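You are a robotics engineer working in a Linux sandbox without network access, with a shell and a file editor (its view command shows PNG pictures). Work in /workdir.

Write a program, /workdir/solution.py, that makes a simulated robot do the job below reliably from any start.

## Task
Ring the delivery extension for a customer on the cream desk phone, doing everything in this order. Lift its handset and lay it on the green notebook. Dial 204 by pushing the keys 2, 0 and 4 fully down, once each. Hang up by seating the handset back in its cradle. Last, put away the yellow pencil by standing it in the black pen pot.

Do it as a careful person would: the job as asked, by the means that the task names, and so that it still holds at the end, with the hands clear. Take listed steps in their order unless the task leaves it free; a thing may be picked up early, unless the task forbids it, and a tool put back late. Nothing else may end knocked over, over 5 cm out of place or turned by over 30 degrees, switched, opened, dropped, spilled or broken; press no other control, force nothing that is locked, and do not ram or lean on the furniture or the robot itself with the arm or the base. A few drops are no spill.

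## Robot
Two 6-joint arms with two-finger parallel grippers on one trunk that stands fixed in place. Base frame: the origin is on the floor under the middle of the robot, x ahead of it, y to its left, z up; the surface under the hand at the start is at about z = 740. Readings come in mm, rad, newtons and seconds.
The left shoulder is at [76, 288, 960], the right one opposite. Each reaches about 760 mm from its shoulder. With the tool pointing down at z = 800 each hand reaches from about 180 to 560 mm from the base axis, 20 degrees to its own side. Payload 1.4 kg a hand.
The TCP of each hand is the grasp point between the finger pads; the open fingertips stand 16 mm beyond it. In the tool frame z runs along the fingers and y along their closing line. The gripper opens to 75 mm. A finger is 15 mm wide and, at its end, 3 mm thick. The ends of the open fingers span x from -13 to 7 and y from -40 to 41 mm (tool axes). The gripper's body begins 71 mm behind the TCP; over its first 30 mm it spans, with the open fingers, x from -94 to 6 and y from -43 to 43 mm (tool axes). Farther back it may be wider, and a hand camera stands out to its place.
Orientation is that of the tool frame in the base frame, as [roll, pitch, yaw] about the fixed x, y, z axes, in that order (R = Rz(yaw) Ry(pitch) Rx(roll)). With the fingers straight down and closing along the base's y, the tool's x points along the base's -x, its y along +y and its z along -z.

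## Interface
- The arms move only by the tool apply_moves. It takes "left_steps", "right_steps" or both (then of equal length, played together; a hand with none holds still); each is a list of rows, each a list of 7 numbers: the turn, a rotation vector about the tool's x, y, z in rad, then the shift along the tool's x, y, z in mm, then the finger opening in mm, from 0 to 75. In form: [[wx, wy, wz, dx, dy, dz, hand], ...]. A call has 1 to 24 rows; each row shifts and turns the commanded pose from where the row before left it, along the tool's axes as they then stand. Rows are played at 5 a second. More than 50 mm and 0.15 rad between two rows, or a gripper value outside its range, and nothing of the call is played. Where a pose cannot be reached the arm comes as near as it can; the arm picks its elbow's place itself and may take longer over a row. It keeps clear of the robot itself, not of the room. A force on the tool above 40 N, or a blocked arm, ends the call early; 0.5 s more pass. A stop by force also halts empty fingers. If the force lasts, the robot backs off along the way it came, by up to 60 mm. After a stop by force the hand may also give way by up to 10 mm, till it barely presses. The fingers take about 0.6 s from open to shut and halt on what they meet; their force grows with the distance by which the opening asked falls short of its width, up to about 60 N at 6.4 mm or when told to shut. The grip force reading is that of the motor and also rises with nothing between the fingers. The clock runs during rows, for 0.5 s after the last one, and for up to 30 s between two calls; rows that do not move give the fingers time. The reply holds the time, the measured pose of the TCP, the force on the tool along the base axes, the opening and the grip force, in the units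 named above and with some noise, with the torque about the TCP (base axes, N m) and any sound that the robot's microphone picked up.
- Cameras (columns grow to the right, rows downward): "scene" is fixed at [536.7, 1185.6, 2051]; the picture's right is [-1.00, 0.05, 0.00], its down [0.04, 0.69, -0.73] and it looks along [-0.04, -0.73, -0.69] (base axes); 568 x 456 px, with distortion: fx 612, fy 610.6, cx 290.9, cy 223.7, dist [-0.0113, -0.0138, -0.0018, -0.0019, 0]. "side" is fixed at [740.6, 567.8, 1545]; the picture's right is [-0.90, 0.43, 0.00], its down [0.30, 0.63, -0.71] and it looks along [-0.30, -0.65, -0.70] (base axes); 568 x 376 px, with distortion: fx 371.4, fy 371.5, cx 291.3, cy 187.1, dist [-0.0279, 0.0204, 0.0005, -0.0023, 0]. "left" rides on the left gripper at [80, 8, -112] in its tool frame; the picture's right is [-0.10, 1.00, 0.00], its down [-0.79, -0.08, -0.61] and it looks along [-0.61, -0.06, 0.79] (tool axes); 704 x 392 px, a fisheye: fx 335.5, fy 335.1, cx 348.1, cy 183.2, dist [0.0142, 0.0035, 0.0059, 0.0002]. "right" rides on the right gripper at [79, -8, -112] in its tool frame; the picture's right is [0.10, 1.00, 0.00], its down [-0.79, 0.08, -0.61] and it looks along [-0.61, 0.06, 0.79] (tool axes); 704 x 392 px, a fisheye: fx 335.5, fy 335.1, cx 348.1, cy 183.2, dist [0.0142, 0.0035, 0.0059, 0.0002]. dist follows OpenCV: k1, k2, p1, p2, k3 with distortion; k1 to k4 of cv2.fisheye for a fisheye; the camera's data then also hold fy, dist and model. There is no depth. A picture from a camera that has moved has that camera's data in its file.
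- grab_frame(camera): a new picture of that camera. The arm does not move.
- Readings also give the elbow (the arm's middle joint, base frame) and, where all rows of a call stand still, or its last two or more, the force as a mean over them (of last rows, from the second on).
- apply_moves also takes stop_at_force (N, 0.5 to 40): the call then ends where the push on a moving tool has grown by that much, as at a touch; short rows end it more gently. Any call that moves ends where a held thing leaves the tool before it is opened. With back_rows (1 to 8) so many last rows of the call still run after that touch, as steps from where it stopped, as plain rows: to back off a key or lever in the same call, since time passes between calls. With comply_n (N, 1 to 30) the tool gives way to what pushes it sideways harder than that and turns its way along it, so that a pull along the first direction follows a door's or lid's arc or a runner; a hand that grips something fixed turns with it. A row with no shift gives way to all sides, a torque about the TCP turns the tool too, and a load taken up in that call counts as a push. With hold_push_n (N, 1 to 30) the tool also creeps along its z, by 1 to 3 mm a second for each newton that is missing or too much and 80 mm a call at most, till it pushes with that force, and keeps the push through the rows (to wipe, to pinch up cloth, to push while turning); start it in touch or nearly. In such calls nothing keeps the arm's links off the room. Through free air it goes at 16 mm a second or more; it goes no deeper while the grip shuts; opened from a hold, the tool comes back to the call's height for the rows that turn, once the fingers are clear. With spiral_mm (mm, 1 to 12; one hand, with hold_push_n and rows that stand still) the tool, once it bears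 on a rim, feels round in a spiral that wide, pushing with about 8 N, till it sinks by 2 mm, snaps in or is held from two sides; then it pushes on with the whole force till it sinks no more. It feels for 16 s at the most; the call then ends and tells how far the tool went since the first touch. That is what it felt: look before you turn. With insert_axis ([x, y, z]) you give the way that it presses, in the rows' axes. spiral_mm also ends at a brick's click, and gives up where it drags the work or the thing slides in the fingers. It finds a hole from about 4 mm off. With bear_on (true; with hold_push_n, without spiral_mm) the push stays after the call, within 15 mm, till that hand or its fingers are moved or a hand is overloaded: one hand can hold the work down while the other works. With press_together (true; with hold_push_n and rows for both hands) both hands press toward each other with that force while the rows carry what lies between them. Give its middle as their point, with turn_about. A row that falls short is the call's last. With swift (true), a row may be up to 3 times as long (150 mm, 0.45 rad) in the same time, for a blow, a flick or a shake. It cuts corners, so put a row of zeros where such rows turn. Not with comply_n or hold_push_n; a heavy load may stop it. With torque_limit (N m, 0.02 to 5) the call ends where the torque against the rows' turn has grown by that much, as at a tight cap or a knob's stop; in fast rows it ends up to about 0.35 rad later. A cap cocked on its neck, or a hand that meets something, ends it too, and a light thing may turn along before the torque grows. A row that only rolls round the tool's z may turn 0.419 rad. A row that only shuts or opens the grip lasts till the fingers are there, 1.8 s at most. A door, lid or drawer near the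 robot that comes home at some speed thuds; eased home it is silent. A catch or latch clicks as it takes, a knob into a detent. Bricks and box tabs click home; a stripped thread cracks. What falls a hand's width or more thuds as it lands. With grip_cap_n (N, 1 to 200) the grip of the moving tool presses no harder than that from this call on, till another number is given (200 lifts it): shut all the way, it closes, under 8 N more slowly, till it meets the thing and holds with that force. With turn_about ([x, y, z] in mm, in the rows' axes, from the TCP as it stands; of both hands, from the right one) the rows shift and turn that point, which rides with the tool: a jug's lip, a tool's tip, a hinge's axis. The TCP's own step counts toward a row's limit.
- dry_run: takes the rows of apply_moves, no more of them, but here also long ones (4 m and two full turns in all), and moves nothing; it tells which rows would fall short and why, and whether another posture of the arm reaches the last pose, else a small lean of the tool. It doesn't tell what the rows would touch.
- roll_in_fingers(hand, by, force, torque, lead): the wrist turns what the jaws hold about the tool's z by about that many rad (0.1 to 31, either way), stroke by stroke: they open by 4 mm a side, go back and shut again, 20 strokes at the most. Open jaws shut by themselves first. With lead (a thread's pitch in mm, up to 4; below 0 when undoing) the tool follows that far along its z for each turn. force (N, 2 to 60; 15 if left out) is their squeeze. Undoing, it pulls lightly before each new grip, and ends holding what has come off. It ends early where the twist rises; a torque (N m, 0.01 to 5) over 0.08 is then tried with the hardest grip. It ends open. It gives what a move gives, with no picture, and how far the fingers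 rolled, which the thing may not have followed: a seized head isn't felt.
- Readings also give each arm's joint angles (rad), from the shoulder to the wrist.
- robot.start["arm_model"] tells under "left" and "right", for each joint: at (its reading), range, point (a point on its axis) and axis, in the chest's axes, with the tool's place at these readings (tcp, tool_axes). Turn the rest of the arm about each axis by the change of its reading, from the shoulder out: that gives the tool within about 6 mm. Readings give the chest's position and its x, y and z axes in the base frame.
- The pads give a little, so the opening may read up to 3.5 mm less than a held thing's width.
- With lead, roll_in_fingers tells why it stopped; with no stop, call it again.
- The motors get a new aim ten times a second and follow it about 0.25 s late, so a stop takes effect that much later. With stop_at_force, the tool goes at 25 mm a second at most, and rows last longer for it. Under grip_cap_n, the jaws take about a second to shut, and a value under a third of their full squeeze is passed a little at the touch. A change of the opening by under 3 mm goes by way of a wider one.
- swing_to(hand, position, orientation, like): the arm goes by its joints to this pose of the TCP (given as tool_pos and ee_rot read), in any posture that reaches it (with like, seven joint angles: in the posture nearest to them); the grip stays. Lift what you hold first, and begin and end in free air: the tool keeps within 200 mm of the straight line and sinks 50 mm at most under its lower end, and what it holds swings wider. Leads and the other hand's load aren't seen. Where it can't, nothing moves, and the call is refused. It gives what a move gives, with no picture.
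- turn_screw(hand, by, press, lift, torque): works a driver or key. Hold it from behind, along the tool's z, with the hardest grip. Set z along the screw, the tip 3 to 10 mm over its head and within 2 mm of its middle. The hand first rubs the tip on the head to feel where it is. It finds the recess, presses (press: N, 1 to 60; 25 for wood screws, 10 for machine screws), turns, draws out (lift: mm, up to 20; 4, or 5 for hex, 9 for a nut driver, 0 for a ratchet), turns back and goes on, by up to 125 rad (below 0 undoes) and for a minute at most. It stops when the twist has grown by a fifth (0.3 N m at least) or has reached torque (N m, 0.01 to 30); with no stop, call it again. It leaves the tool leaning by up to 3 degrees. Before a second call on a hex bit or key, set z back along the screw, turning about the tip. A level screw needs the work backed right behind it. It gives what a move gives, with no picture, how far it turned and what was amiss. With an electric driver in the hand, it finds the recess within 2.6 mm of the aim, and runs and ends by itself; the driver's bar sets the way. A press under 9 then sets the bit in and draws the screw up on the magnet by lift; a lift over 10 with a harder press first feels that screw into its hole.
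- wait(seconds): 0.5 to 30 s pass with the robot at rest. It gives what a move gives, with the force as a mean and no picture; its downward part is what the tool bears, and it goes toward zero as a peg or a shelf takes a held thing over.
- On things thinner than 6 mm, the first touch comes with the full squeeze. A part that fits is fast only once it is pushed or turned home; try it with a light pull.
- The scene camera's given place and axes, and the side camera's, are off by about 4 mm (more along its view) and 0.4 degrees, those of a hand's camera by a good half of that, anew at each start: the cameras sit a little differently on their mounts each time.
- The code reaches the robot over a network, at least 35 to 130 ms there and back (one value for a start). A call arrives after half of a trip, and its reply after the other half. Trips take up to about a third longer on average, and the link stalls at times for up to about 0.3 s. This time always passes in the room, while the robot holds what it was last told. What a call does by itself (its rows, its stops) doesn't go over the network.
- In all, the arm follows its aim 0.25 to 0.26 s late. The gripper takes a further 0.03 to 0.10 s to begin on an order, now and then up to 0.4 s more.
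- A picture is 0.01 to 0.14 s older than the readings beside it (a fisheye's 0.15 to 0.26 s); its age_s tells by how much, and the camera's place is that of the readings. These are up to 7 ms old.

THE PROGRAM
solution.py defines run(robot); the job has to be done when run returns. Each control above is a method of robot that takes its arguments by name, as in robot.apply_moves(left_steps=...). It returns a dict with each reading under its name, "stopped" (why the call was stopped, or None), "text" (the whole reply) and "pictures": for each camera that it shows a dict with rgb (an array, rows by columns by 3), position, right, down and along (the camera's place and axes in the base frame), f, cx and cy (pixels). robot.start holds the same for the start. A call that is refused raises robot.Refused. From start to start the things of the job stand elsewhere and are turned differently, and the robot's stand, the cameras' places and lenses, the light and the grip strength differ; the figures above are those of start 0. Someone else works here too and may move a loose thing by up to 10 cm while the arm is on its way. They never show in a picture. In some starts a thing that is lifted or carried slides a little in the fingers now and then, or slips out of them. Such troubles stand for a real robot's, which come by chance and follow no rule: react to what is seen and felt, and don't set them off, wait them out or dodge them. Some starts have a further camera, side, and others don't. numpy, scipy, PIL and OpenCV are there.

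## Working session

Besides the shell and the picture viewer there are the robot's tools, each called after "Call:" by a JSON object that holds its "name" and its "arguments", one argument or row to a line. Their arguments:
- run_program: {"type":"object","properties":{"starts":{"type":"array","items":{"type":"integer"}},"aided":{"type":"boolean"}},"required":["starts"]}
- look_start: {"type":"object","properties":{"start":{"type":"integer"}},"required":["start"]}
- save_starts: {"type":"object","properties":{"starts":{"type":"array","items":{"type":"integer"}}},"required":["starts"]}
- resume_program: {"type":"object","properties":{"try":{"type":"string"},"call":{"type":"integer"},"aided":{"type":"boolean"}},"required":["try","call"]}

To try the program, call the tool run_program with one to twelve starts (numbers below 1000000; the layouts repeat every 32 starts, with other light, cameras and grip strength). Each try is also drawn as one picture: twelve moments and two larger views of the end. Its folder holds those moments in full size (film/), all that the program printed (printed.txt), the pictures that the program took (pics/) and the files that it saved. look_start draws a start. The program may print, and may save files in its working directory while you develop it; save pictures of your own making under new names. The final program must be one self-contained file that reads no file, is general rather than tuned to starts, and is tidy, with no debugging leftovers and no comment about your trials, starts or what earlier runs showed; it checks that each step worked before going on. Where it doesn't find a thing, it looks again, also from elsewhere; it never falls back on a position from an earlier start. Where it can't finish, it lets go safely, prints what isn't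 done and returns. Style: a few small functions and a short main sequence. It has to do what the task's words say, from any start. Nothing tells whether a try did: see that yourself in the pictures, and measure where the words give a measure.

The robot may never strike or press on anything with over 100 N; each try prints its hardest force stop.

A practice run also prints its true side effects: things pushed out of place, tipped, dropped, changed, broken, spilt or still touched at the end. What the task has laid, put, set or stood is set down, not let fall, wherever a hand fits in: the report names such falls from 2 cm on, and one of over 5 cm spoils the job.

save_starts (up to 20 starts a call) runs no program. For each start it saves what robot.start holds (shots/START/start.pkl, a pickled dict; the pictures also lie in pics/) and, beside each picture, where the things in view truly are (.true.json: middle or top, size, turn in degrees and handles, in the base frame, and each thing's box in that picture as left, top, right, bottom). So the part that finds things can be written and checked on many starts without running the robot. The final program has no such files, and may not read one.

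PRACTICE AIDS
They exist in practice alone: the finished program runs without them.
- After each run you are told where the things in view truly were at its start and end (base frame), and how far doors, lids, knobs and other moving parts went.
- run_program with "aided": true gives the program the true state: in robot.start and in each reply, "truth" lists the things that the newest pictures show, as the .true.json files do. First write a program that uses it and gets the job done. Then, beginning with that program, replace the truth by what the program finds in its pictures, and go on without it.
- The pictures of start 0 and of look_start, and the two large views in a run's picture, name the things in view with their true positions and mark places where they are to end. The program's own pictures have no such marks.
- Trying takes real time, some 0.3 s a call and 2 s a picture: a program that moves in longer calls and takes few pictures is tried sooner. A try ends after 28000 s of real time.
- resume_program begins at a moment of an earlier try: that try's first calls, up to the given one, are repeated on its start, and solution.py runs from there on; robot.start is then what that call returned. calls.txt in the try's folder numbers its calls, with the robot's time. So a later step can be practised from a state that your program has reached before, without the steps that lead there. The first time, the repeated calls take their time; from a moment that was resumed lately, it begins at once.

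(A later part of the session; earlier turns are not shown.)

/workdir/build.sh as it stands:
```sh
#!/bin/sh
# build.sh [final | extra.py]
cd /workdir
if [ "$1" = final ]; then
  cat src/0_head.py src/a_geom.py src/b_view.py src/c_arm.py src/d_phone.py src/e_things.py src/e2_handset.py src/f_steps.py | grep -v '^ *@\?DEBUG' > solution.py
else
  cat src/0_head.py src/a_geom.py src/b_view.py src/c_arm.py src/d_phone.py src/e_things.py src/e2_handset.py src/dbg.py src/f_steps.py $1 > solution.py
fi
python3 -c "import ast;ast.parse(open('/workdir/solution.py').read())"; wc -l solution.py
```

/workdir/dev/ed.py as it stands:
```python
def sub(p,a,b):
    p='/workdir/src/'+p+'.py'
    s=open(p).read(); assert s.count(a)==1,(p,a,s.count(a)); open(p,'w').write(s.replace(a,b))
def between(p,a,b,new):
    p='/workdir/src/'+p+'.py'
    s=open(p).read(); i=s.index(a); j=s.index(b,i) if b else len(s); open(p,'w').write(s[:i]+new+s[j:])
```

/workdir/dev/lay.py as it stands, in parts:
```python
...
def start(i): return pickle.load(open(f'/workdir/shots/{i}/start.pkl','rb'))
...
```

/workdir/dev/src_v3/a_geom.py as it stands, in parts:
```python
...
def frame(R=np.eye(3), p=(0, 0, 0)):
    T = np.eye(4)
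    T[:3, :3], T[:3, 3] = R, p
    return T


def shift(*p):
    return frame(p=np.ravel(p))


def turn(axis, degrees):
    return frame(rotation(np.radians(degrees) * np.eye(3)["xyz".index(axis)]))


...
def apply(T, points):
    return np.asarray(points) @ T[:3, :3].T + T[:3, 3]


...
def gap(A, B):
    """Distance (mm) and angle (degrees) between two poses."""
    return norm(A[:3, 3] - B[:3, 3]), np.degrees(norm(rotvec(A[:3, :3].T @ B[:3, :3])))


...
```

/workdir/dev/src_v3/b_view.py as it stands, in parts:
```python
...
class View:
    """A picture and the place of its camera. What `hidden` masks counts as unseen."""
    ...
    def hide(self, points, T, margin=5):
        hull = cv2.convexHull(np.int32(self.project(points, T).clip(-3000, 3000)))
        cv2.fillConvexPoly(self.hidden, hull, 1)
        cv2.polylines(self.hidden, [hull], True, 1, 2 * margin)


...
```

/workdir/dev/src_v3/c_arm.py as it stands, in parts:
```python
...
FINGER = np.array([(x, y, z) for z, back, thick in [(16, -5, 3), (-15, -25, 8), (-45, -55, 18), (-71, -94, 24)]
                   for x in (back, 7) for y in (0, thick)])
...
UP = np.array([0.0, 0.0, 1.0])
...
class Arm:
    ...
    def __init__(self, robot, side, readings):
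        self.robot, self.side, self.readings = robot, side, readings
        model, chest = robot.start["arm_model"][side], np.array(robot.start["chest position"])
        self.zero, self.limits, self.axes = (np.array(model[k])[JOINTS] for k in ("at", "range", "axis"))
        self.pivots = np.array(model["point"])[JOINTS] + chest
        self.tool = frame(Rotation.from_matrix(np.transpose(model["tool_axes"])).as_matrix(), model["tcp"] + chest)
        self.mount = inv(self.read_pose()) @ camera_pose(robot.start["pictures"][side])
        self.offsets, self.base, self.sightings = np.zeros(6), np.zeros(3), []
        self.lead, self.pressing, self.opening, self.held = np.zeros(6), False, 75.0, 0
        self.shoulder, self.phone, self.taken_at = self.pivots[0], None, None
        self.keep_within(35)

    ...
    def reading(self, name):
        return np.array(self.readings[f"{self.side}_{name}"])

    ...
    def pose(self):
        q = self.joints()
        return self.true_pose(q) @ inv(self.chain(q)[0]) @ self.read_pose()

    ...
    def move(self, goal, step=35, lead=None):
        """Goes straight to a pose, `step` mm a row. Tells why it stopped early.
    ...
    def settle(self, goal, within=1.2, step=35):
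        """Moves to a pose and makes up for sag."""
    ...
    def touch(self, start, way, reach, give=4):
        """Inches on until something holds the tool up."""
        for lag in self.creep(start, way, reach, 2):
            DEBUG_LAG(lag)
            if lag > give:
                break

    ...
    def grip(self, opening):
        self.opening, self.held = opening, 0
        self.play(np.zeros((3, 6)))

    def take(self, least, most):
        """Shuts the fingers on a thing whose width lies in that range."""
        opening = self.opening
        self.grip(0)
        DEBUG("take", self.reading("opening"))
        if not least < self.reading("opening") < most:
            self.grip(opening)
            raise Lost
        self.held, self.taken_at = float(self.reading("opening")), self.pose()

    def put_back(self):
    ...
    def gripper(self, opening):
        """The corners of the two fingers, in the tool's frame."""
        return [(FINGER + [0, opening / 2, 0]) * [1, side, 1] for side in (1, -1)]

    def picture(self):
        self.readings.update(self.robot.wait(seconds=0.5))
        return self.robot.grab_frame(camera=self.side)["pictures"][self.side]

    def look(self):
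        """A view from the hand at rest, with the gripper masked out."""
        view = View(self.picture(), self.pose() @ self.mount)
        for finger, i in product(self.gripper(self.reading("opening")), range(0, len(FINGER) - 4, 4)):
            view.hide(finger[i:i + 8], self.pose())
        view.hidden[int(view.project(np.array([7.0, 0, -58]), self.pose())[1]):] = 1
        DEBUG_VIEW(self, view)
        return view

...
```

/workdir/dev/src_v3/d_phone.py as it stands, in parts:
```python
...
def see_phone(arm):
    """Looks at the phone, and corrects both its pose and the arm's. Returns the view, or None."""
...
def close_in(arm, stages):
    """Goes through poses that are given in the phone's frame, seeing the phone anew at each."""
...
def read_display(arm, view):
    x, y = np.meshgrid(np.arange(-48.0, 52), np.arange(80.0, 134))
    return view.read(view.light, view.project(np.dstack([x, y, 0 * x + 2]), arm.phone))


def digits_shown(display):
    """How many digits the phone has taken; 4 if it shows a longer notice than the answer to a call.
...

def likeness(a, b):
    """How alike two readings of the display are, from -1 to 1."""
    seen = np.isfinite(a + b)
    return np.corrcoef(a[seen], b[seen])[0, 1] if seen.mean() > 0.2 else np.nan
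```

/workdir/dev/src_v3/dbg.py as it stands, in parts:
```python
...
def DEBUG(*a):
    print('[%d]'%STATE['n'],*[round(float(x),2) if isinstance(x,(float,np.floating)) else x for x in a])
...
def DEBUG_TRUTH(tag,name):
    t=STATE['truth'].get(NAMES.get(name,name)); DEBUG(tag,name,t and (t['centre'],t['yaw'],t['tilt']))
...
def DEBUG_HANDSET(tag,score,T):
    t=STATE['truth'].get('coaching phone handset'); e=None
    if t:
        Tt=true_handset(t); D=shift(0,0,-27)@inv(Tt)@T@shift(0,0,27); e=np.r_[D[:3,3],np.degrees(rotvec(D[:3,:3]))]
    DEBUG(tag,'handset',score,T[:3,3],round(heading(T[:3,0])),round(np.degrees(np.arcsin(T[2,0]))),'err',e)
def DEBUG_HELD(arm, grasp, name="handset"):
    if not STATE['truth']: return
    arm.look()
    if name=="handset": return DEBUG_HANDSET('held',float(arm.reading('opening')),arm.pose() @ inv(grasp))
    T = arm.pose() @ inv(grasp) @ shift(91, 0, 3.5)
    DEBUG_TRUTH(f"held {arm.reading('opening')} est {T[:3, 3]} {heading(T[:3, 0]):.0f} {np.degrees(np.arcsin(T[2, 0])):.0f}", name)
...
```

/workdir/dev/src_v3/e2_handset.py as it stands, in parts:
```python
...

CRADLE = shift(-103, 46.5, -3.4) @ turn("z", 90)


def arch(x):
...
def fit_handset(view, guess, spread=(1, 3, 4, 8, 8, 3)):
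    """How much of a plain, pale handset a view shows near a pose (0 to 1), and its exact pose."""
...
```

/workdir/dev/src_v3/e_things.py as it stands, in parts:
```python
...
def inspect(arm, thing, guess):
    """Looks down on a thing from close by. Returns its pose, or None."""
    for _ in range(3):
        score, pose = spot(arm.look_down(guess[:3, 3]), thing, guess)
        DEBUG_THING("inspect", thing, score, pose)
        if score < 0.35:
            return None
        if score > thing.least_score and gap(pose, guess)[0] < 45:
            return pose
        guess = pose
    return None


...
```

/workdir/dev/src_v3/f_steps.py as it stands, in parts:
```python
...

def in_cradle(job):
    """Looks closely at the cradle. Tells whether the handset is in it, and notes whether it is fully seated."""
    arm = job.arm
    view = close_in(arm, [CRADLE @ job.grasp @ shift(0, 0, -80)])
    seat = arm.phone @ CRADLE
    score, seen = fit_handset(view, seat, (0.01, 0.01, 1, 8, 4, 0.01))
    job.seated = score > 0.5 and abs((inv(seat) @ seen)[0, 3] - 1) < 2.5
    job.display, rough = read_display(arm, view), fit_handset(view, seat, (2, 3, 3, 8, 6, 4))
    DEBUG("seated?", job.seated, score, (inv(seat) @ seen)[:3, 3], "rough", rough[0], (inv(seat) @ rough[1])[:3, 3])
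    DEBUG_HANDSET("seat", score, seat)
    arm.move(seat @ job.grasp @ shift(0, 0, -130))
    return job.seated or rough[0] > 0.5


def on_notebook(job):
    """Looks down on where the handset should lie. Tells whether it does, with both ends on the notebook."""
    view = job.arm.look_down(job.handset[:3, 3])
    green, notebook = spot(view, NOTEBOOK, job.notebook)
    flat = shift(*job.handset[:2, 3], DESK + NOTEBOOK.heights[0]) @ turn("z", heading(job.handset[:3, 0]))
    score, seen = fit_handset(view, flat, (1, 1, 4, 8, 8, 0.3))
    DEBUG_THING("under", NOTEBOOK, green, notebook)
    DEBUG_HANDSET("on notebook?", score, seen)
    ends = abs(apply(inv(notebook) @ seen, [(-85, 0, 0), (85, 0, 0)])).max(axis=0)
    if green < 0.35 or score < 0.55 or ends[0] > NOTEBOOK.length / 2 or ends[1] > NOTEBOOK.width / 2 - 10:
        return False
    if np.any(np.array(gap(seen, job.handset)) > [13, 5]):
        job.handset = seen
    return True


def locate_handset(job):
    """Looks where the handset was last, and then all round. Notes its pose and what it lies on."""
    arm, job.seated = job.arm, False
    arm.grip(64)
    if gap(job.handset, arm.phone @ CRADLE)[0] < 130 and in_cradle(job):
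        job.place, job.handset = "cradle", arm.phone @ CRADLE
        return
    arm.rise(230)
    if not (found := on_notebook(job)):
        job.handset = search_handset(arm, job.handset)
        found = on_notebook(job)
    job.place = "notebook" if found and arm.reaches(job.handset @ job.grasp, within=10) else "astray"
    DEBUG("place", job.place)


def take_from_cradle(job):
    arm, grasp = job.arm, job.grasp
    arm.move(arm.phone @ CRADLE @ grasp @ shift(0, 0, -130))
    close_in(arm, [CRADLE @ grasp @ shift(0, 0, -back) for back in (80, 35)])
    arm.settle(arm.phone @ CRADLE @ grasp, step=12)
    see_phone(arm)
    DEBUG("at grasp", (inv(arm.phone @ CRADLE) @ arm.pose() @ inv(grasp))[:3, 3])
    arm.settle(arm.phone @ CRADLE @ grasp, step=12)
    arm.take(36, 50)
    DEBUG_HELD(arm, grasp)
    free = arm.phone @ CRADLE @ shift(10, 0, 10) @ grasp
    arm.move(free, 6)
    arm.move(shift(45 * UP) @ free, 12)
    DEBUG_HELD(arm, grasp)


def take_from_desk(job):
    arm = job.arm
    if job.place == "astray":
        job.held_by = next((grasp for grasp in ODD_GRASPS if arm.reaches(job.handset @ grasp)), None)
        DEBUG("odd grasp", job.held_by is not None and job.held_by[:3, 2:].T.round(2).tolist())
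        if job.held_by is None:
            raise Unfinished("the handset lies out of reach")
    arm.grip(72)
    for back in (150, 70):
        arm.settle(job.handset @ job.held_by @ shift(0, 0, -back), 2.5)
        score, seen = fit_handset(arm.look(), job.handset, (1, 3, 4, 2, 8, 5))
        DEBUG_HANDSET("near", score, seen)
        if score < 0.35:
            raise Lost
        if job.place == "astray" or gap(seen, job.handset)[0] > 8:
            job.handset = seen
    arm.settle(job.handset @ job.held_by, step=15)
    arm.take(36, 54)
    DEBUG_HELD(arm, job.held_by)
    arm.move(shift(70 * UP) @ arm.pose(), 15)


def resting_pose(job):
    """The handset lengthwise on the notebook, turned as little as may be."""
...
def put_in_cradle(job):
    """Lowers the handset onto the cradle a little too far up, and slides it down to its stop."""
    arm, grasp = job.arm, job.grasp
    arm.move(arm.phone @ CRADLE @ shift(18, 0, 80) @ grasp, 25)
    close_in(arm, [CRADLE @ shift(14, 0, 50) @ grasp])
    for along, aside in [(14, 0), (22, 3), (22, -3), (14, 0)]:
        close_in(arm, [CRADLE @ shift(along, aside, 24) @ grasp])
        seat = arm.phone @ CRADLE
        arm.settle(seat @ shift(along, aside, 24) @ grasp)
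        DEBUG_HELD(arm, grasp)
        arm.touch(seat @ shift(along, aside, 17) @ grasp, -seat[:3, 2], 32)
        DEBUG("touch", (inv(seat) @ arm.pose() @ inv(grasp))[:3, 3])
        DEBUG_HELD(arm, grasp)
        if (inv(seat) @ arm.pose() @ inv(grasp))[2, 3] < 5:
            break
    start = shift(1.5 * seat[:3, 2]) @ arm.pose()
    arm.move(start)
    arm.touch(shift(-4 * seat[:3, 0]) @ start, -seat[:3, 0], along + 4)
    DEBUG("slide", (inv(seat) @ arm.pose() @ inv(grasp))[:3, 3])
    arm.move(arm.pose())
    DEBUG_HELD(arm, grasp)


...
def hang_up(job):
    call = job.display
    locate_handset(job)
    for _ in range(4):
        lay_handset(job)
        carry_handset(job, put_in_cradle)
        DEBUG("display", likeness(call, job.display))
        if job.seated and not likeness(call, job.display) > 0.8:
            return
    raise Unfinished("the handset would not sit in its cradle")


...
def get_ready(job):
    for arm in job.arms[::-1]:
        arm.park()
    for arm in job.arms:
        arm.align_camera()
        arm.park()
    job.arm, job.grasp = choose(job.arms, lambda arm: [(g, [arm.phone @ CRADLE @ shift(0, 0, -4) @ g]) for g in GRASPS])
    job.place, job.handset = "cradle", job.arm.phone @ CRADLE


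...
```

```bash
cd /workdir && python3 - <<'EOF'
import sys; sys.path.insert(0,'dev')
from ed import *
# 1. mask the load
sub('c_arm','''        self.lead, self.pressing, self.opening, self.held = np.zeros(6), False, 75.0, 0
''','''        self.lead, self.pressing, self.opening, self.held, self.load = np.zeros(6), False, 75.0, 0, []
''')
sub('c_arm','''    def take(self, least, most):
        """Shuts the fingers on a thing whose width lies in that range."""''','''    def take(self, least, most, load=()):
        """Shuts the fingers on a thing whose width lies in that range; `load` are its corners in the tool's frame."""''')
sub('c_arm','''        self.held, self.taken_at = float(self.reading("opening")), self.pose()
''','''        self.held, self.load, self.taken_at = float(self.reading("opening")), load, self.pose()
''')
sub('c_arm','''        """A view from the hand at rest, with the gripper masked out."""
        view = View(self.picture(), self.pose() @ self.mount)
        for finger, i in product(self.gripper(self.reading("opening")), range(0, len(FINGER) - 4, 4)):
            view.hide(finger[i:i + 8], self.pose())
''','''        """A view from the hand at rest, with the gripper and its load masked out."""
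        view = View(self.picture(), self.pose() @ self.mount)
        for corners in [*self.gripper(self.reading("opening")), self.load if self.held else []]:
            for i in range(0, len(corners) - 4, 4):
                view.hide(corners[i:i + 8], self.pose())
''')
sub('e2_handset','''CRADLE = shift(-103, 46.5, -3.4) @ turn("z", 90)
''','''CRADLE = shift(-103, 46.5, -3.4) @ turn("z", 90)
HANDSET_BOX = np.array([*product(range(-102, 103, 34), (-25, 25), (0, 39))])
''')
# 2. likeness
between('d_phone','def likeness(a, b):','    return np.corrcoef','''def likeness(a, b):
    """How alike the lettering is in two readings of the display, from -1 to 1."""
    a, b = (text - np.nanmean(text, axis=1, keepdims=True) for text in (a[12:-12, 8:-8], b[12:-12, 8:-8]))
    seen = np.isfinite(a + b)
''')
# 3. in_cradle
between('f_steps','def in_cradle(job):','def on_notebook(job):','''def in_cradle(job):
    """Looks closely at the cradle. Tells whether the handset is in it, and notes how far it is off its seat."""
    arm = job.arm
    view = close_in(arm, [CRADLE @ job.grasp @ shift(0, 0, -80)])
    seat = arm.phone @ CRADLE
    fits = [fit_handset(view, seat @ shift(along, 0, 0), (0.01, 0.01, 1, 8, 4, 0.01)) for along in (0, 32)]
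    score, seen = max(fits, key=lambda fit: fit[0])
    along = (inv(seat) @ seen)[0, 3]
    job.seated, job.display = score > 0.5 and abs(along - 1) < 2.5, read_display(arm, view)
    job.seat = CRADLE @ shift(along * (score > 0.5 and along > 5), 0, 0)
    rough = fit_handset(view, arm.phone @ job.seat, (2, 3, 3, 8, 6, 4))[0]
    DEBUG("seated?", job.seated, score, along, "rough", rough, [round(fit[0], 2) for fit in fits])
    DEBUG_HANDSET("seat", score, seat)
    arm.move(seat @ job.grasp @ shift(0, 0, -130))
    return max(score, rough) > 0.5


''')
sub('f_steps','''        job.place, job.handset = "cradle", arm.phone @ CRADLE
        return''','''        job.place, job.handset = "cradle", arm.phone @ job.seat
        return''')
between('f_steps','def take_from_cradle(job):','def take_from_desk(job):','''def take_from_cradle(job):
    arm, grasp = job.arm, job.seat @ job.grasp
    arm.move(arm.phone @ grasp @ shift(0, 0, -130))
    close_in(arm, [grasp @ shift(0, 0, -back) for back in (80, 35)])
    arm.settle(arm.phone @ grasp, step=12)
    see_phone(arm)
    DEBUG("at grasp", (inv(arm.phone @ CRADLE) @ arm.pose() @ inv(job.grasp))[:3, 3])
    arm.settle(arm.phone @ grasp, step=12)
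    arm.take(36, 50, apply(inv(job.grasp), HANDSET_BOX))
    DEBUG_HELD(arm, job.grasp)
    free = arm.phone @ job.seat @ shift(10, 0, 10) @ job.grasp
    arm.move(free, 6)
    arm.move(shift(45 * UP) @ free, 12)
    DEBUG_HELD(arm, job.grasp)


''')
sub('f_steps','''    job.place, job.handset = "cradle", job.arm.phone @ CRADLE
''','''    job.place, job.seat, job.handset = "cradle", CRADLE, job.arm.phone @ CRADLE
''')
# 5. take_from_desk
sub('f_steps','''        if score < 0.35:
            raise Lost
        if job.place == "astray" or gap(seen, job.handset)[0] > 8:
            job.handset = seen
    arm.settle(job.handset @ job.held_by, step=15)
    arm.take(36, 54)
''','''        if score < 0.35 or abs((inv(job.handset) @ seen)[1, 3]) > 15:
            raise Lost
        if job.place == "astray":
            job.handset = seen
    arm.settle(job.handset @ job.held_by, step=15)
    arm.take(36, 54, apply(inv(job.held_by), HANDSET_BOX))
''')
# 4. put_in_cradle
sub('f_steps','''    close_in(arm, [CRADLE @ shift(14, 0, 50) @ grasp])
    for along, aside in [(14, 0), (22, 3), (22, -3), (14, 0)]:
        close_in(arm, [CRADLE @ shift(along, aside, 24) @ grasp])
        seat = arm.phone @ CRADLE
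        arm.settle(seat @ shift(along, aside, 24) @ grasp)
        DEBUG_HELD(arm, grasp)
        arm.touch(seat @ shift(along, aside, 17) @ grasp, -seat[:3, 2], 32)
''','''    close_in(arm, [CRADLE @ shift(12, 0, 50) @ grasp])
    for aside in (2, 6, -2, 2):
        close_in(arm, [CRADLE @ shift(12, aside, 24) @ grasp])
        seat = arm.phone @ CRADLE
        arm.settle(seat @ shift(12, aside, 24) @ grasp)
        DEBUG_HELD(arm, grasp)
        arm.touch(seat @ shift(12, aside, 17) @ grasp, -seat[:3, 2], 32)
''')
sub('f_steps','[2, 3] < 5:','[2, 3] < 7.5:')
sub('f_steps','-seat[:3, 0], along + 4)','-seat[:3, 0], 22)')
sub('f_steps','''        DEBUG("display", likeness(call, job.display))
        if job.seated and not likeness(call, job.display) > 0.8:
            return''','''        DEBUG("display", likeness(call, job.display))
        if job.seated and digits_shown(job.display) > 0 and not likeness(call, job.display) > 0.5:
            return''')
EOF
./build.sh; cat dev/hsl.py; cat dev/load.py; cat dev/vw.py
```

```text
1203 solution.py
exec(open('load.py').read())
from grid import grid
import re,time,glob
def true_handset(t): return shift(t['centre'])@turn('z',t['yaw']+90)@turn('y',-t['tilt'])@shift(0,0,-19.5)
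def err(T,Tt):
    if T[:3,0]@Tt[:3,0]<0: T=T@turn('z',180)
    D=shift(0,0,-27)@inv(Tt)@T@shift(0,0,27); return np.r_[D[:3,3],np.degrees(rotvec(D[:3,:3]))]
def cases(pat,tag='find handset'):
  for run in sorted(sum((glob.glob('../runs/'+p) for p in pat.split(',')),[])):
    L=pickle.load(open(run+'/log.pkl','rb')); txt=open(run+'/debug.txt').read()
    for n in [int(x) for x in re.findall(r'\[(\d+)\] '+tag,txt)]:
        v=min(L['views'],key=lambda v:abs(v['n']-n)); V=View(v['picture'],v['pose']); V.hidden=v['hidden']
        yield run[8:],n,v,V,true_handset(v['truth']['coaching phone handset'])
import pickle,sys
exec(''.join(open(f'/workdir/src/{n}.py').read() for n in ['0_head','a_geom','b_view','c_arm','d_phone','e_things','e2_handset','dbg','f_steps']))
from lay import start, truth
class Rb:
    def __init__(s,i): s.start=start(i) if isinstance(i,int) else i
def log(run): return pickle.load(open(f'/workdir/runs/{run}/log.pkl','rb'))

print=_print
exec(open('load.py').read())
from grid import grid
ims=[];lab=[]
cols,sc=int(sys.argv[1]),float(sys.argv[2])
for a in sys.argv[3:]:
    run,ns=a.split(':'); L=log(run)
    for n in map(int,ns.split(',')):
        v=min(L['views'],key=lambda v:abs(v['n']-n)); ims.append(v['picture']['rgb'][...,::-1]); lab.append(f"{run[9:]}:{v['n']}")
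cv2.imwrite('g.png',grid(ims,cols,sc,lab))
```

```bash
cd /workdir && for r in runs/015*; do echo $r; grep -h "held handset\|touch\|slide" $r/debug.txt | sed -E 's/^(-?[0-9]+\.[0-9] )+//' | tail -22 | grep -A12 -B3 "slide" | grep -v pencil | cut -c1-150 | tail -9; done 2>/dev/null | head -80
```

```text
runs/015_start100
runs/015_start101
[200] held handset 41.5 [690.6  88.8 870.6] -1 50 err [ 7.8  0.2  1.8 -0.9 -0.  -0.5]
[211] touch [14.1  0.1  2. ]
[213] held handset 41.5 [708.2  88.6 856.8] -1 50 err [ 7.   2.8  0.2  0.3  0.5 -0.2]
[221] slide [3.8 0.1 4.4]
[224] held handset 41.5 [700.   89.2 850.4] -1 50 err [ 7.8 -0.5  1.4 -0.6 -0.1 -0.7]
[272] touch [-1.6  0.9  3.5]
[305] touch [ 429.  -158.1  740. ]
runs/015_start102
[237] held handset 41.6 [693.2  40.2 875.6] -1 50 err [ 2.9  0.6 -0.3 -0.2 -1.  -0. ]
[249] touch [28.6  1.3 -0.1]
[251] held handset 41.6 [716.1  38.6 865.8] -1 51 err [ 2.1  0.9 -0.8  0.1 -0.6  0.2]
[265] slide [2.  4.  1.3]
[268] held handset 41.6 [698.1  42.4 845.3] -1 51 err [ 2.4  0.5 -0.5 -0.  -1.  -0.7]
[315] touch [-2.2  1.1  3.9]
[350] touch [ 470.4 -263.5  736.5]
runs/015_start103
[253] held handset 41.7 [693.1  89.3 869. ] -1 50 err [ 9.1  1.5  2.3  0.1 -0.1  0.3]
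[262] touch [20.5 -0.9  6.5]
[264] held handset 41.7 [710.8  88.8 863.4] 0 51 err [ 9.   2.   1.4  0.1 -0.5  0.5]
[274] slide [ 5.5 -0.8  9.3]
[277] held handset 41.7 [699.4  89.4 853.3] 0 51 err [ 8.5 -0.2  2.9 -0.2 -0.3  0.6]
[321] touch [-2.2  2.   5.4]
[353] touch [ 442.7 -222.1  738.3]
runs/015_start104
[223] held handset 41.5 [495.8 486.8 876.6] 44 50 err [-8.8  0.6  0.4  0.4 -2.9  0.2]
[233] touch [27.7  3.3  3.2]
[235] held handset 41.5 [510.4 501.1 866.9] 46 51 err [-8.   2.8 -0.3 -0.5 -2.9  0.7]
[240] slide [22.6  2.1  5.7]
[243] held handset 41.5 [507.8 497.2 865.1] 47 52 err [-8.4  0.7  0.3 -0.8 -2.8  1.1]
[285] touch [ 1.4 -0.6  0.8]
[321] touch [517.7  76.3 733.7]
runs/015_start105
[288] held handset 41.5 [397.4 257.  752.6] -39 0 err [-0.4 -1.7 -0.9 -0.3  1.3 -1.1]
[311] held handset 41.5 [397.5 256.1 752.1] -39 0 err [ 0.  -2.3 -1.4 -0.2  0.2 -1.1]
[326] held handset 41.5 [692.9 143.1 870.4] -1 50 err [ 9.2  3.6  1.2 -0.2  0.6  0.2]
[336] touch [17.4 -0.9  3.1]
[338] held handset 41.5 [710.4 141.3 859.1] -1 50 err [ 7.4  3.7  0.3 -0.   0.4 -0. ]
[347] slide [ 5.5 -0.3  6.9]
[350] held handset 41.5 [700.  143.2 852.1] -1 51 err [ 8.2  2.6  1.7 -0.2  0.2  0.2]
[396] touch [-0.9  0.8  4.9]
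[429] touch [ 381.2 -201.9  737.7]
runs/015_start106
[198] held handset 41.6 [688.5  86.8 870.7] -1 50 err [ 1.1 -2.9  0.3 -0.5 -0.4 -0.3]
[211] touch [20.1 -1.  -1.7]
[213] held handset 41.6 [711.2  85.1 858.6] -1 50 err [ 1.4 -0.9 -1.6 -0.1 -0.3 -0.5]
[223] slide [ 3.1 -2.  -0. ]
[226] held handset 41.6 [699.2  85.2 846. ] -1 50 err [ 1.8 -0.7  0.1 -0.4 -0.4 -0.4]
[273] touch [-0.8  1.1  5.8]
[305] touch [ 429.6 -110.8  739.5]
runs/015_start107
[296] held handset 41.6 [292.3 195.9 751.7] -76 0 err [ 2.7 -1.3 -1.8 -0.2 -0.2 -1.2]
[318] held handset 41.6 [291.9 197.  751.6] -76 0 err [ 1.5 -2.4 -1.9 -0.5  0.2 -1. ]
[336] held handset 41.6 [690.5 141.7 868.3] 0 50 err [ 2.3  0.9 -1.4 -0.4  0.  -0.2]
[348] touch [15.  -0.4 -0.1]
[350] held handset 41.6 [710.1 140.6 855.4] -1 50 err [ 1.2  2.7 -3.1  0.6  0.2 -0. ]
[360] slide [-1.2  0.4  2.2]
[363] held handset 41.6 [698.1 142.5 844.3] -1 50 err [ 1.9  0.6 -1.2 -0.2 -0.2 -0.6]
[409] touch [-0.7 -0.1  3.6]
[442] touch [ 407.2 -205.4  737.5]
```

```bash
cd /workdir && python3 - <<'EOF'
import sys; sys.path.insert(0,'dev')
from ed import *
sub('f_steps','''    close_in(arm, [CRADLE @ shift(12, 0, 50) @ grasp])
    for aside in (2, 6, -2, 2):
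        close_in(arm, [CRADLE @ shift(12, aside, 24) @ grasp])
        seat = arm.phone @ CRADLE
        arm.settle(seat @ shift(12, aside, 24) @ grasp)
        DEBUG_HELD(arm, grasp)
        arm.touch(seat @ shift(12, aside, 17) @ grasp, -seat[:3, 2], 32)
''','''    close_in(arm, [CRADLE @ shift(13, 0, 50) @ grasp])
    for along, aside in [(13, 2), (16, 6), (16, -2), (13, 2)]:
        close_in(arm, [CRADLE @ shift(along, aside, 24) @ grasp])
        seat = arm.phone @ CRADLE
        arm.settle(seat @ shift(along, aside, 24) @ grasp)
        DEBUG_HELD(arm, grasp)
        arm.touch(seat @ shift(along, aside, 17) @ grasp, -seat[:3, 2], 32)
''')
EOF
cat > dev/ex7.py <<'EOF'

# experiment: a forced slip on the way, to exercise the recovery
_pn, _pc = put_on_notebook, put_in_cradle
def _code(arm): return int(arm.robot.start['pictures']['scene']['f']*1000)
def _slip(arm, goal, f):
    STATE['slipped']=True
    if f: arm.move(between(arm.pose(), goal, f),25)
    DEBUG('FORCED SLIP',f,arm.pose()[:3,3])
    arm.grip(52); arm.grip(0); DEBUG_TRUTH('fell','handset')
    raise Lost
def put_on_notebook(job):
    arm=job.arm
    if not STATE.get('slipped') and _code(arm)%3:
        _slip(arm, shift(80*UP)@resting_pose(job)@job.held_by, [0,0.15,0.3,0.45,0.6,0.8,1][_code(arm)%7])
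    _pn(job)
def put_in_cradle(job):
    arm=job.arm
    if not STATE.get('slipped'):
        _slip(arm, arm.phone@CRADLE@shift(18,0,80)@job.grasp, [0,0.15,0.3,0.45,0.6,0.8,1][_code(arm)%7])
    _pc(job)
EOF
./build.sh dev/ex7.py
```

```text
1223 solution.py
```

Call:
{"name": "run_program", "arguments": {
  "starts": [108,109,110,111,112,113],
  "aided": true
}}

```text
start 108: the program ran to its end; ended at 449 s after 413 calls; force stops 0; side effects: none; picture: runs/016_start108/film.png
truly, at the start (base frame, mm): coaching phone handset middle [731.0, 89.0, 856.0], turned -90.0 degrees; notebook middle [442.0, 162.0, 746.0], turned -93.0 degrees; coaching phone two key middle [726.0, -14.0, 823.0], slid to 0.0 (shut 0.0, open 2.0); coaching phone zero key middle [691.0, -14.0, 780.0], slid to 0.0 (shut 0.0, open 2.0); coaching phone four key middle [715.0, 7.0, 809.0], slid to 0.0 (shut 0.0, open 2.0); coaching phone cradle top [746.0, 89.0, 844.0], turned -90.0 degrees; pencil middle [400.0, -91.0, 743.0], turned 180.0 degrees; pen pot middle [475.0, -216.0, 787.0], turned 90.0 degrees; ballpoint middle [453.0, -228.0, 805.0], turned 180.0 degrees; ballpoint middle [497.0, -229.0, 805.0], turned 180.0 degrees
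truly, at the end (base frame, mm): coaching phone handset middle [732.0, 92.0, 856.0], turned -90.0 degrees; notebook middle [442.0, 162.0, 746.0], turned -93.0 degrees; coaching phone two key middle [727.0, -14.0, 823.0], slid to 0.0 (shut 0.0, open 2.0); coaching phone zero key middle [692.0, -14.0, 780.0], slid to 0.0 (shut 0.0, open 2.0); coaching phone four key middle [715.0, 7.0, 809.0], slid to 0.0 (shut 0.0, open 2.0); coaching phone cradle top [747.0, 89.0, 844.0], turned -90.0 degrees; pencil middle [500.0, -218.0, 818.0], turned 89.0 degrees; pen pot middle [481.0, -216.0, 787.0], turned 90.0 degrees; ballpoint middle [459.0, -229.0, 805.0], turned -180.0 degrees; ballpoint middle [512.0, -224.0, 803.0], turned 173.0 degrees
truly, parts that move: coaching phone two key slides from 0 (shut) to 2 (open) mm: 0 at the start, 0 to 1.5 on the way, 0 at the end; coaching phone zero key slides from 0 (shut) to 2 (open) mm: 0 at the start, 0 to 1.5 on the way, 0 at the end; coaching phone four key slides from 0 (shut) to 2 (open) mm: 0 at the start, 0 to 1.5 on the way, 0 at the end; coaching phone redial key slides from 0 (shut) to 2 (open) mm: 0 at the start, 0 to 0 on the way, 0 at the end; coaching phone star key slides from 0 (shut) to 2 (open) mm: 0 at the start, 0 to 0 on the way, 0 at the end; coaching phone seven key slides from 0 (shut) to 2 (open) mm: 0 at the start, 0 to 0 on the way, 0 at the end; coaching phone mail key slides from 0 (shut) to 2 (open) mm: 0 at the start, 0 to 0 on the way, 0 at the end; coaching phone eight key slides from 0 (shut) to 2 (open) mm: 0 at the start, 0 to 0 on the way, 0 at the end

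start 109: the program ran to its end; ended at 403 s after 361 calls; force stops 0; side effects: none; picture: runs/016_start109/film.png
truly, at the start (base frame, mm): coaching phone handset middle [681.0, 89.0, 856.0], turned -90.0 degrees; notebook middle [410.0, 156.0, 746.0], turned -76.0 degrees; coaching phone two key middle [676.0, -14.0, 823.0], slid to 0.0 (shut 0.0, open 2.0); coaching phone zero key middle [641.0, -14.0, 780.0], slid to 0.0 (shut 0.0, open 2.0); coaching phone four key middle [665.0, 7.0, 809.0], slid to 0.0 (shut 0.0, open 2.0); coaching phone cradle top [696.0, 89.0, 844.0], turned -90.0 degrees; pencil middle [350.0, -91.0, 743.0], turned -180.0 degrees; pen pot middle [434.0, -252.0, 787.0], turned 109.0 degrees; ballpoint middle [417.0, -271.0, 805.0], turned -161.0 degrees; ballpoint middle [459.0, -256.0, 805.0], turned -161.0 degrees; mug middle [590.0, -170.0, 787.0], turned 20.0 degrees
truly, at the end (base frame, mm): coaching phone handset middle [681.0, 87.0, 856.0], turned -90.0 degrees; notebook middle [410.0, 156.0, 746.0], turned -76.0 degrees; coaching phone two key middle [676.0, -14.0, 823.0], slid to 0.0 (shut 0.0, open 2.0); coaching phone zero key middle [641.0, -14.0, 780.0], slid to 0.0 (shut 0.0, open 2.0); coaching phone four key middle [665.0, 7.0, 809.0], slid to 0.0 (shut 0.0, open 2.0); coaching phone cradle top [696.0, 89.0, 844.0], turned -90.0 degrees; pencil middle [452.0, -247.0, 817.0], turned 56.0 degrees; pen pot middle [434.0, -252.0, 787.0], turned 109.0 degrees; ballpoint middle [417.0, -271.0, 805.0], turned -161.0 degrees; ballpoint middle [466.0, -252.0, 804.0], turned -167.0 degrees; sponge middle [560.0, -310.0, 756.0]
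truly, parts that move: coaching phone two key slides from 0 (shut) to 2 (open) mm: 0 at the start, 0 to 1.5 on the way, 0 at the end; coaching phone zero key slides from 0 (shut) to 2 (open) mm: 0 at the start, 0 to 1.5 on the way, 0 at the end; coaching phone four key slides from 0 (shut) to 2 (open) mm: 0 at the start, 0 to 1.5 on the way, 0 at the end; coaching phone redial key slides from 0 (shut) to 2 (open) mm: 0 at the start, 0 to 0 on the way, 0 at the end; coaching phone star key slides from 0 (shut) to 2 (open) mm: 0 at the start, 0 to 0 on the way, 0 at the end; coaching phone seven key slides from 0 (shut) to 2 (open) mm: 0 at the start, 0 to 0 on the way, 0 at the end; coaching phone mail key slides from 0 (shut) to 2 (open) mm: 0 at the start, 0 to 0 on the way, 0 at the end; coaching phone eight key slides from 0 (shut) to 2 (open) mm: 0 at the start, 0 to 0 on the way, 0 at the end

start 110: the program ran to its end; ended at 449 s after 421 calls; force stops 0; side effects: none; picture: runs/016_start110/film.png
truly, at the start (base frame, mm): coaching phone handset middle [731.0, 89.0, 856.0], turned -90.0 degrees; notebook middle [440.0, 145.0, 746.0], turned -30.0 degrees; coaching phone two key middle [726.0, -14.0, 823.0], slid to 0.0 (shut 0.0, open 2.0); coaching phone four key middle [715.0, 7.0, 809.0], slid to 0.0 (shut 0.0, open 2.0); coaching phone cradle top [746.0, 89.0, 844.0], turned -90.0 degrees; pencil middle [400.0, -91.0, 743.0], turned -180.0 degrees; pen pot middle [489.0, -277.0, 787.0], turned 4.0 degrees; ballpoint middle [478.0, -300.0, 805.0], turned 94.0 degrees; ballpoint middle [475.0, -256.0, 805.0], turned 94.0 degrees; sponge middle [610.0, -310.0, 756.0]; mug middle [640.0, -170.0, 787.0], turned 20.0 degrees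; ticket card middle [620.0, -480.0, 740.0], turned -87.0 degrees; coaching phone speaker key middle [691.0, -69.0, 780.0], slid to 0.0 (shut 0.0, open 2.0); ink pad middle [764.0, -320.0, 748.0], turned -90.0 degrees; coaching phone mute key middle [708.0, -69.0, 801.0], slid to 0.0 (shut 0.0, open 2.0); coaching phone hold key middle [726.0, -69.0, 823.0], slid to 0.0 (shut 0.0, open 2.0)
truly, at the end (base frame, mm): coaching phone handset middle [731.0, 91.0, 856.0], turned -90.0 degrees; notebook middle [439.0, 145.0, 746.0], turned -30.0 degrees; coaching phone two key middle [726.0, -14.0, 823.0], slid to 0.0 (shut 0.0, open 2.0); coaching phone zero key middle [691.0, -14.0, 780.0], slid to 0.0 (shut 0.0, open 2.0); coaching phone four key middle [715.0, 7.0, 809.0], slid to 0.0 (shut 0.0, open 2.0); coaching phone cradle top [746.0, 89.0, 844.0], turned -90.0 degrees; pencil middle [509.0, -283.0, 818.0], turned 95.0 degrees; pen pot middle [489.0, -277.0, 787.0], turned 4.0 degrees; ballpoint middle [479.0, -300.0, 805.0], turned 94.0 degrees; ballpoint middle [476.0, -256.0, 805.0], turned 94.0 degrees
truly, parts that move: coaching phone two key slides from 0 (shut) to 2 (open) mm: 0 at the start, 0 to 1.5 on the way, 0 at the end; coaching phone four key slides from 0 (shut) to 2 (open) mm: 0 at the start, 0 to 1.5 on the way, 0 at the end; coaching phone speaker key slides from 0 (shut) to 2 (open) mm: 0 at the start, 0 to 0 on the way, 0 at the end; coaching phone mute key slides from 0 (shut) to 2 (open) mm: 0 at the start, 0 to 0 on the way, 0 at the end; coaching phone hold key slides from 0 (shut) to 2 (open) mm: 0 at the start, 0 to 0 on the way, 0 at the end; coaching phone redial key slides from 0 (shut) to 2 (open) mm: 0 at the start, 0 to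 0 on the way, 0 at the end; coaching phone seven key slides from 0 (shut) to 2 (open) mm: 0 at the start, 0 to 0 on the way, 0 at the end; coaching phone mail key slides from 0 (shut) to 2 (open) mm: 0 at the start, 0 to 0 on the way, 0 at the end

start 111: the program ran to its end; ended at 425 s after 360 calls; force stops 0; side effects: none; picture: runs/016_start111/film.png
truly, at the start (base frame, mm): coaching phone handset middle [731.0, -11.0, 856.0], turned -90.0 degrees; notebook middle [398.0, 103.0, 746.0], turned 94.0 degrees; coaching phone two key middle [726.0, -114.0, 823.0], slid to 0.0 (shut 0.0, open 2.0); coaching phone zero key middle [691.0, -114.0, 780.0], slid to 0.0 (shut 0.0, open 2.0); coaching phone four key middle [715.0, -93.0, 809.0], slid to 0.0 (shut 0.0, open 2.0); coaching phone cradle top [746.0, -11.0, 844.0], turned -90.0 degrees; pencil middle [400.0, -191.0, 743.0], turned 180.0 degrees; pen pot middle [475.0, -366.0, 787.0], turned 31.0 degrees; ballpoint middle [453.0, -354.0, 805.0], turned 121.0 degrees; ballpoint middle [476.0, -391.0, 805.0], turned 121.0 degrees; mug middle [640.0, -270.0, 787.0], turned 20.0 degrees
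truly, at the end (base frame, mm): coaching phone handset middle [731.0, -13.0, 856.0], turned -89.0 degrees; notebook middle [398.0, 103.0, 746.0], turned 94.0 degrees; coaching phone two key middle [726.0, -114.0, 823.0], slid to 0.0 (shut 0.0, open 2.0); coaching phone zero key middle [691.0, -114.0, 780.0], slid to 0.0 (shut 0.0, open 2.0); coaching phone four key middle [715.0, -93.0, 809.0], slid to 0.0 (shut 0.0, open 2.0); coaching phone cradle top [746.0, -11.0, 844.0], turned -90.0 degrees; pencil middle [495.0, -363.0, 818.0], turned 67.0 degrees; pen pot middle [475.0, -366.0, 787.0], turned 31.0 degrees; ballpoint middle [453.0, -354.0, 805.0], turned 121.0 degrees; ballpoint middle [476.0, -391.0, 805.0], turned 121.0 degrees
truly, parts that move: coaching phone two key slides from 0 (shut) to 2 (open) mm: 0 at the start, 0 to 1.5 on the way, 0 at the end; coaching phone zero key slides from 0 (shut) to 2 (open) mm: 0 at the start, 0 to 1.5 on the way, 0 at the end; coaching phone four key slides from 0 (shut) to 2 (open) mm: 0 at the start, 0 to 1.5 on the way, 0 at the end; coaching phone hash key slides from 0 (shut) to 2 (open) mm: 0 at the start, 0 to 0 on the way, 0 at the end; coaching phone speaker key slides from 0 (shut) to 2 (open) mm: 0 at the start, 0 to 0 on the way, 0 at the end; coaching phone star key slides from 0 (shut) to 2 (open) mm: 0 at the start, 0 to 0 on the way, 0 at the end; coaching phone nine key slides from 0 (shut) to 2 (open) mm: 0 at the start, 0 to 0 on the way, 0 at the end; coaching phone eight key slides from 0 (shut) to 2 (open) mm: 0 at the start, 0 to 0 on the way, 0 at the end

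start 112: the program ran to its end; ended at 452 s after 442 calls; force stops 0; side effects: none; picture: runs/016_start112/film.png
truly, at the start (base frame, mm): coaching phone handset middle [681.0, 39.0, 856.0], turned -90.0 degrees; notebook middle [420.0, 137.0, 746.0], turned -120.0 degrees; coaching phone two key middle [676.0, -64.0, 823.0], slid to 0.0 (shut 0.0, open 2.0); coaching phone zero key middle [641.0, -64.0, 780.0], slid to 0.0 (shut 0.0, open 2.0); coaching phone four key middle [665.0, -43.0, 809.0], slid to 0.0 (shut 0.0, open 2.0); coaching phone cradle top [696.0, 39.0, 844.0], turned -90.0 degrees; pencil middle [350.0, -141.0, 743.0], turned 180.0 degrees; pen pot middle [455.0, -236.0, 787.0], turned 105.0 degrees; ballpoint middle [437.0, -254.0, 805.0], turned -165.0 degrees; ballpoint middle [479.0, -242.0, 805.0], turned -165.0 degrees; mug middle [590.0, -220.0, 787.0], turned 20.0 degrees
truly, at the end (base frame, mm): coaching phone handset middle [685.0, 42.0, 856.0], turned -92.0 degrees; notebook middle [420.0, 137.0, 746.0], turned -120.0 degrees; coaching phone two key middle [678.0, -62.0, 823.0], slid to 0.0 (shut 0.0, open 2.0); coaching phone zero key middle [642.0, -61.0, 780.0], slid to 0.0 (shut 0.0, open 2.0); coaching phone four key middle [666.0, -41.0, 809.0], slid to 0.0 (shut 0.0, open 2.0); coaching phone cradle top [700.0, 40.0, 844.0], turned -92.0 degrees; pencil middle [476.0, -236.0, 818.0], turned 107.0 degrees; pen pot middle [456.0, -236.0, 787.0], turned 105.0 degrees; ballpoint middle [438.0, -253.0, 805.0], turned -165.0 degrees; ballpoint middle [487.0, -236.0, 803.0], turned -171.0 degrees; sponge middle [560.0, -360.0, 756.0]; mug middle [590.0, -220.0, 787.0], turned 20.0 degrees
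truly, parts that move: coaching phone two key slides from 0 (shut) to 2 (open) mm: 0 at the start, 0 to 1.5 on the way, 0 at the end; coaching phone zero key slides from 0 (shut) to 2 (open) mm: 0 at the start, 0 to 1.5 on the way, 0 at the end; coaching phone four key slides from 0 (shut) to 2 (open) mm: 0 at the start, 0 to 1.5 on the way, 0 at the end; coaching phone redial key slides from 0 (shut) to 2 (open) mm: 0 at the start, 0 to 0 on the way, 0 at the end; coaching phone star key slides from 0 (shut) to 2 (open) mm: 0 at the start, 0 to 0 on the way, 0 at the end; coaching phone mail key slides from 0 (shut) to 2 (open) mm: 0 at the start, 0 to 0 on the way, 0 at the end; coaching phone seven key slides from 0 (shut) to 2 (open) mm: 0 at the start, 0 to 0 on the way, 0 at the end; coaching phone one key slides from 0 (shut) to 2 (open) mm: 0 at the start, 0 to 0 on the way, 0 at the end

start 113: the program ran to its end; ended at 635 s after 596 calls; force stops 0; side effects: none; picture: runs/016_start113/film.png
truly, at the start (base frame, mm): coaching phone handset middle [681.0, -11.0, 856.0], turned -90.0 degrees; notebook middle [474.0, -28.0, 746.0], turned -162.0 degrees; coaching phone two key middle [676.0, -114.0, 823.0], slid to 0.0 (shut 0.0, open 2.0); coaching phone zero key middle [641.0, -114.0, 780.0], slid to 0.0 (shut 0.0, open 2.0); coaching phone four key middle [665.0, -93.0, 809.0], slid to 0.0 (shut 0.0, open 2.0); coaching phone cradle top [696.0, -11.0, 844.0], turned -90.0 degrees; pencil middle [350.0, -191.0, 743.0], turned 180.0 degrees; pen pot middle [422.0, -272.0, 787.0], turned -57.0 degrees; ballpoint middle [397.0, -274.0, 805.0], turned 33.0 degrees; ballpoint middle [434.0, -250.0, 805.0], turned 33.0 degrees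; mug middle [590.0, -270.0, 787.0], turned 20.0 degrees; coaching phone speaker key middle [641.0, -169.0, 780.0], slid to 0.0 (shut 0.0, open 2.0); coaching phone hash key middle [641.0, -135.0, 780.0], slid to 0.0 (shut 0.0, open 2.0); coaching phone mute key middle [658.0, -169.0, 801.0], slid to 0.0 (shut 0.0, open 2.0); coaching phone nine key middle [653.0, -135.0, 795.0], slid to 0.0 (shut 0.0, open 2.0); coaching phone eight key middle [653.0, -114.0, 795.0], slid to 0.0 (shut 0.0, open 2.0)
truly, at the end (base frame, mm): coaching phone handset middle [683.0, -8.0, 856.0], turned -90.0 degrees; notebook middle [474.0, -28.0, 746.0], turned -162.0 degrees; coaching phone two key middle [678.0, -115.0, 823.0], slid to 0.0 (shut 0.0, open 2.0); coaching phone zero key middle [642.0, -115.0, 780.0], slid to 0.0 (shut 0.0, open 2.0); coaching phone four key middle [666.0, -94.0, 809.0], slid to 0.0 (shut 0.0, open 2.0); coaching phone cradle top [698.0, -12.0, 844.0], turned -90.0 degrees; pencil middle [439.0, -263.0, 818.0], turned 121.0 degrees; pen pot middle [422.0, -272.0, 787.0], turned -57.0 degrees; ballpoint middle [397.0, -274.0, 805.0], turned 32.0 degrees; ballpoint middle [438.0, -248.0, 805.0], turned 35.0 degrees; mug middle [590.0, -270.0, 787.0], turned 20.0 degrees; sponge middle [560.0, -410.0, 756.0]
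truly, parts that move: coaching phone two key slides from 0 (shut) to 2 (open) mm: 0 at the start, 0 to 1.5 on the way, 0 at the end; coaching phone zero key slides from 0 (shut) to 2 (open) mm: 0 at the start, 0 to 1.5 on the way, 0 at the end; coaching phone four key slides from 0 (shut) to 2 (open) mm: 0 at the start, 0 to 1.5 on the way, 0 at the end; coaching phone speaker key slides from 0 (shut) to 2 (open) mm: 0 at the start, 0 to 0 on the way, 0 at the end; coaching phone hash key slides from 0 (shut) to 2 (open) mm: 0 at the start, 0 to 0 on the way, 0 at the end; coaching phone mute key slides from 0 (shut) to 2 (open) mm: 0 at the start, 0 to 0 on the way, 0 at the end; coaching phone nine key slides from 0 (shut) to 2 (open) mm: 0 at the start, 0 to 0 on the way, 0 at the end; coaching phone eight key slides from 0 (shut) to 2 (open) mm: 0 at the start, 0 to 0 on the way, 0 at the end
```

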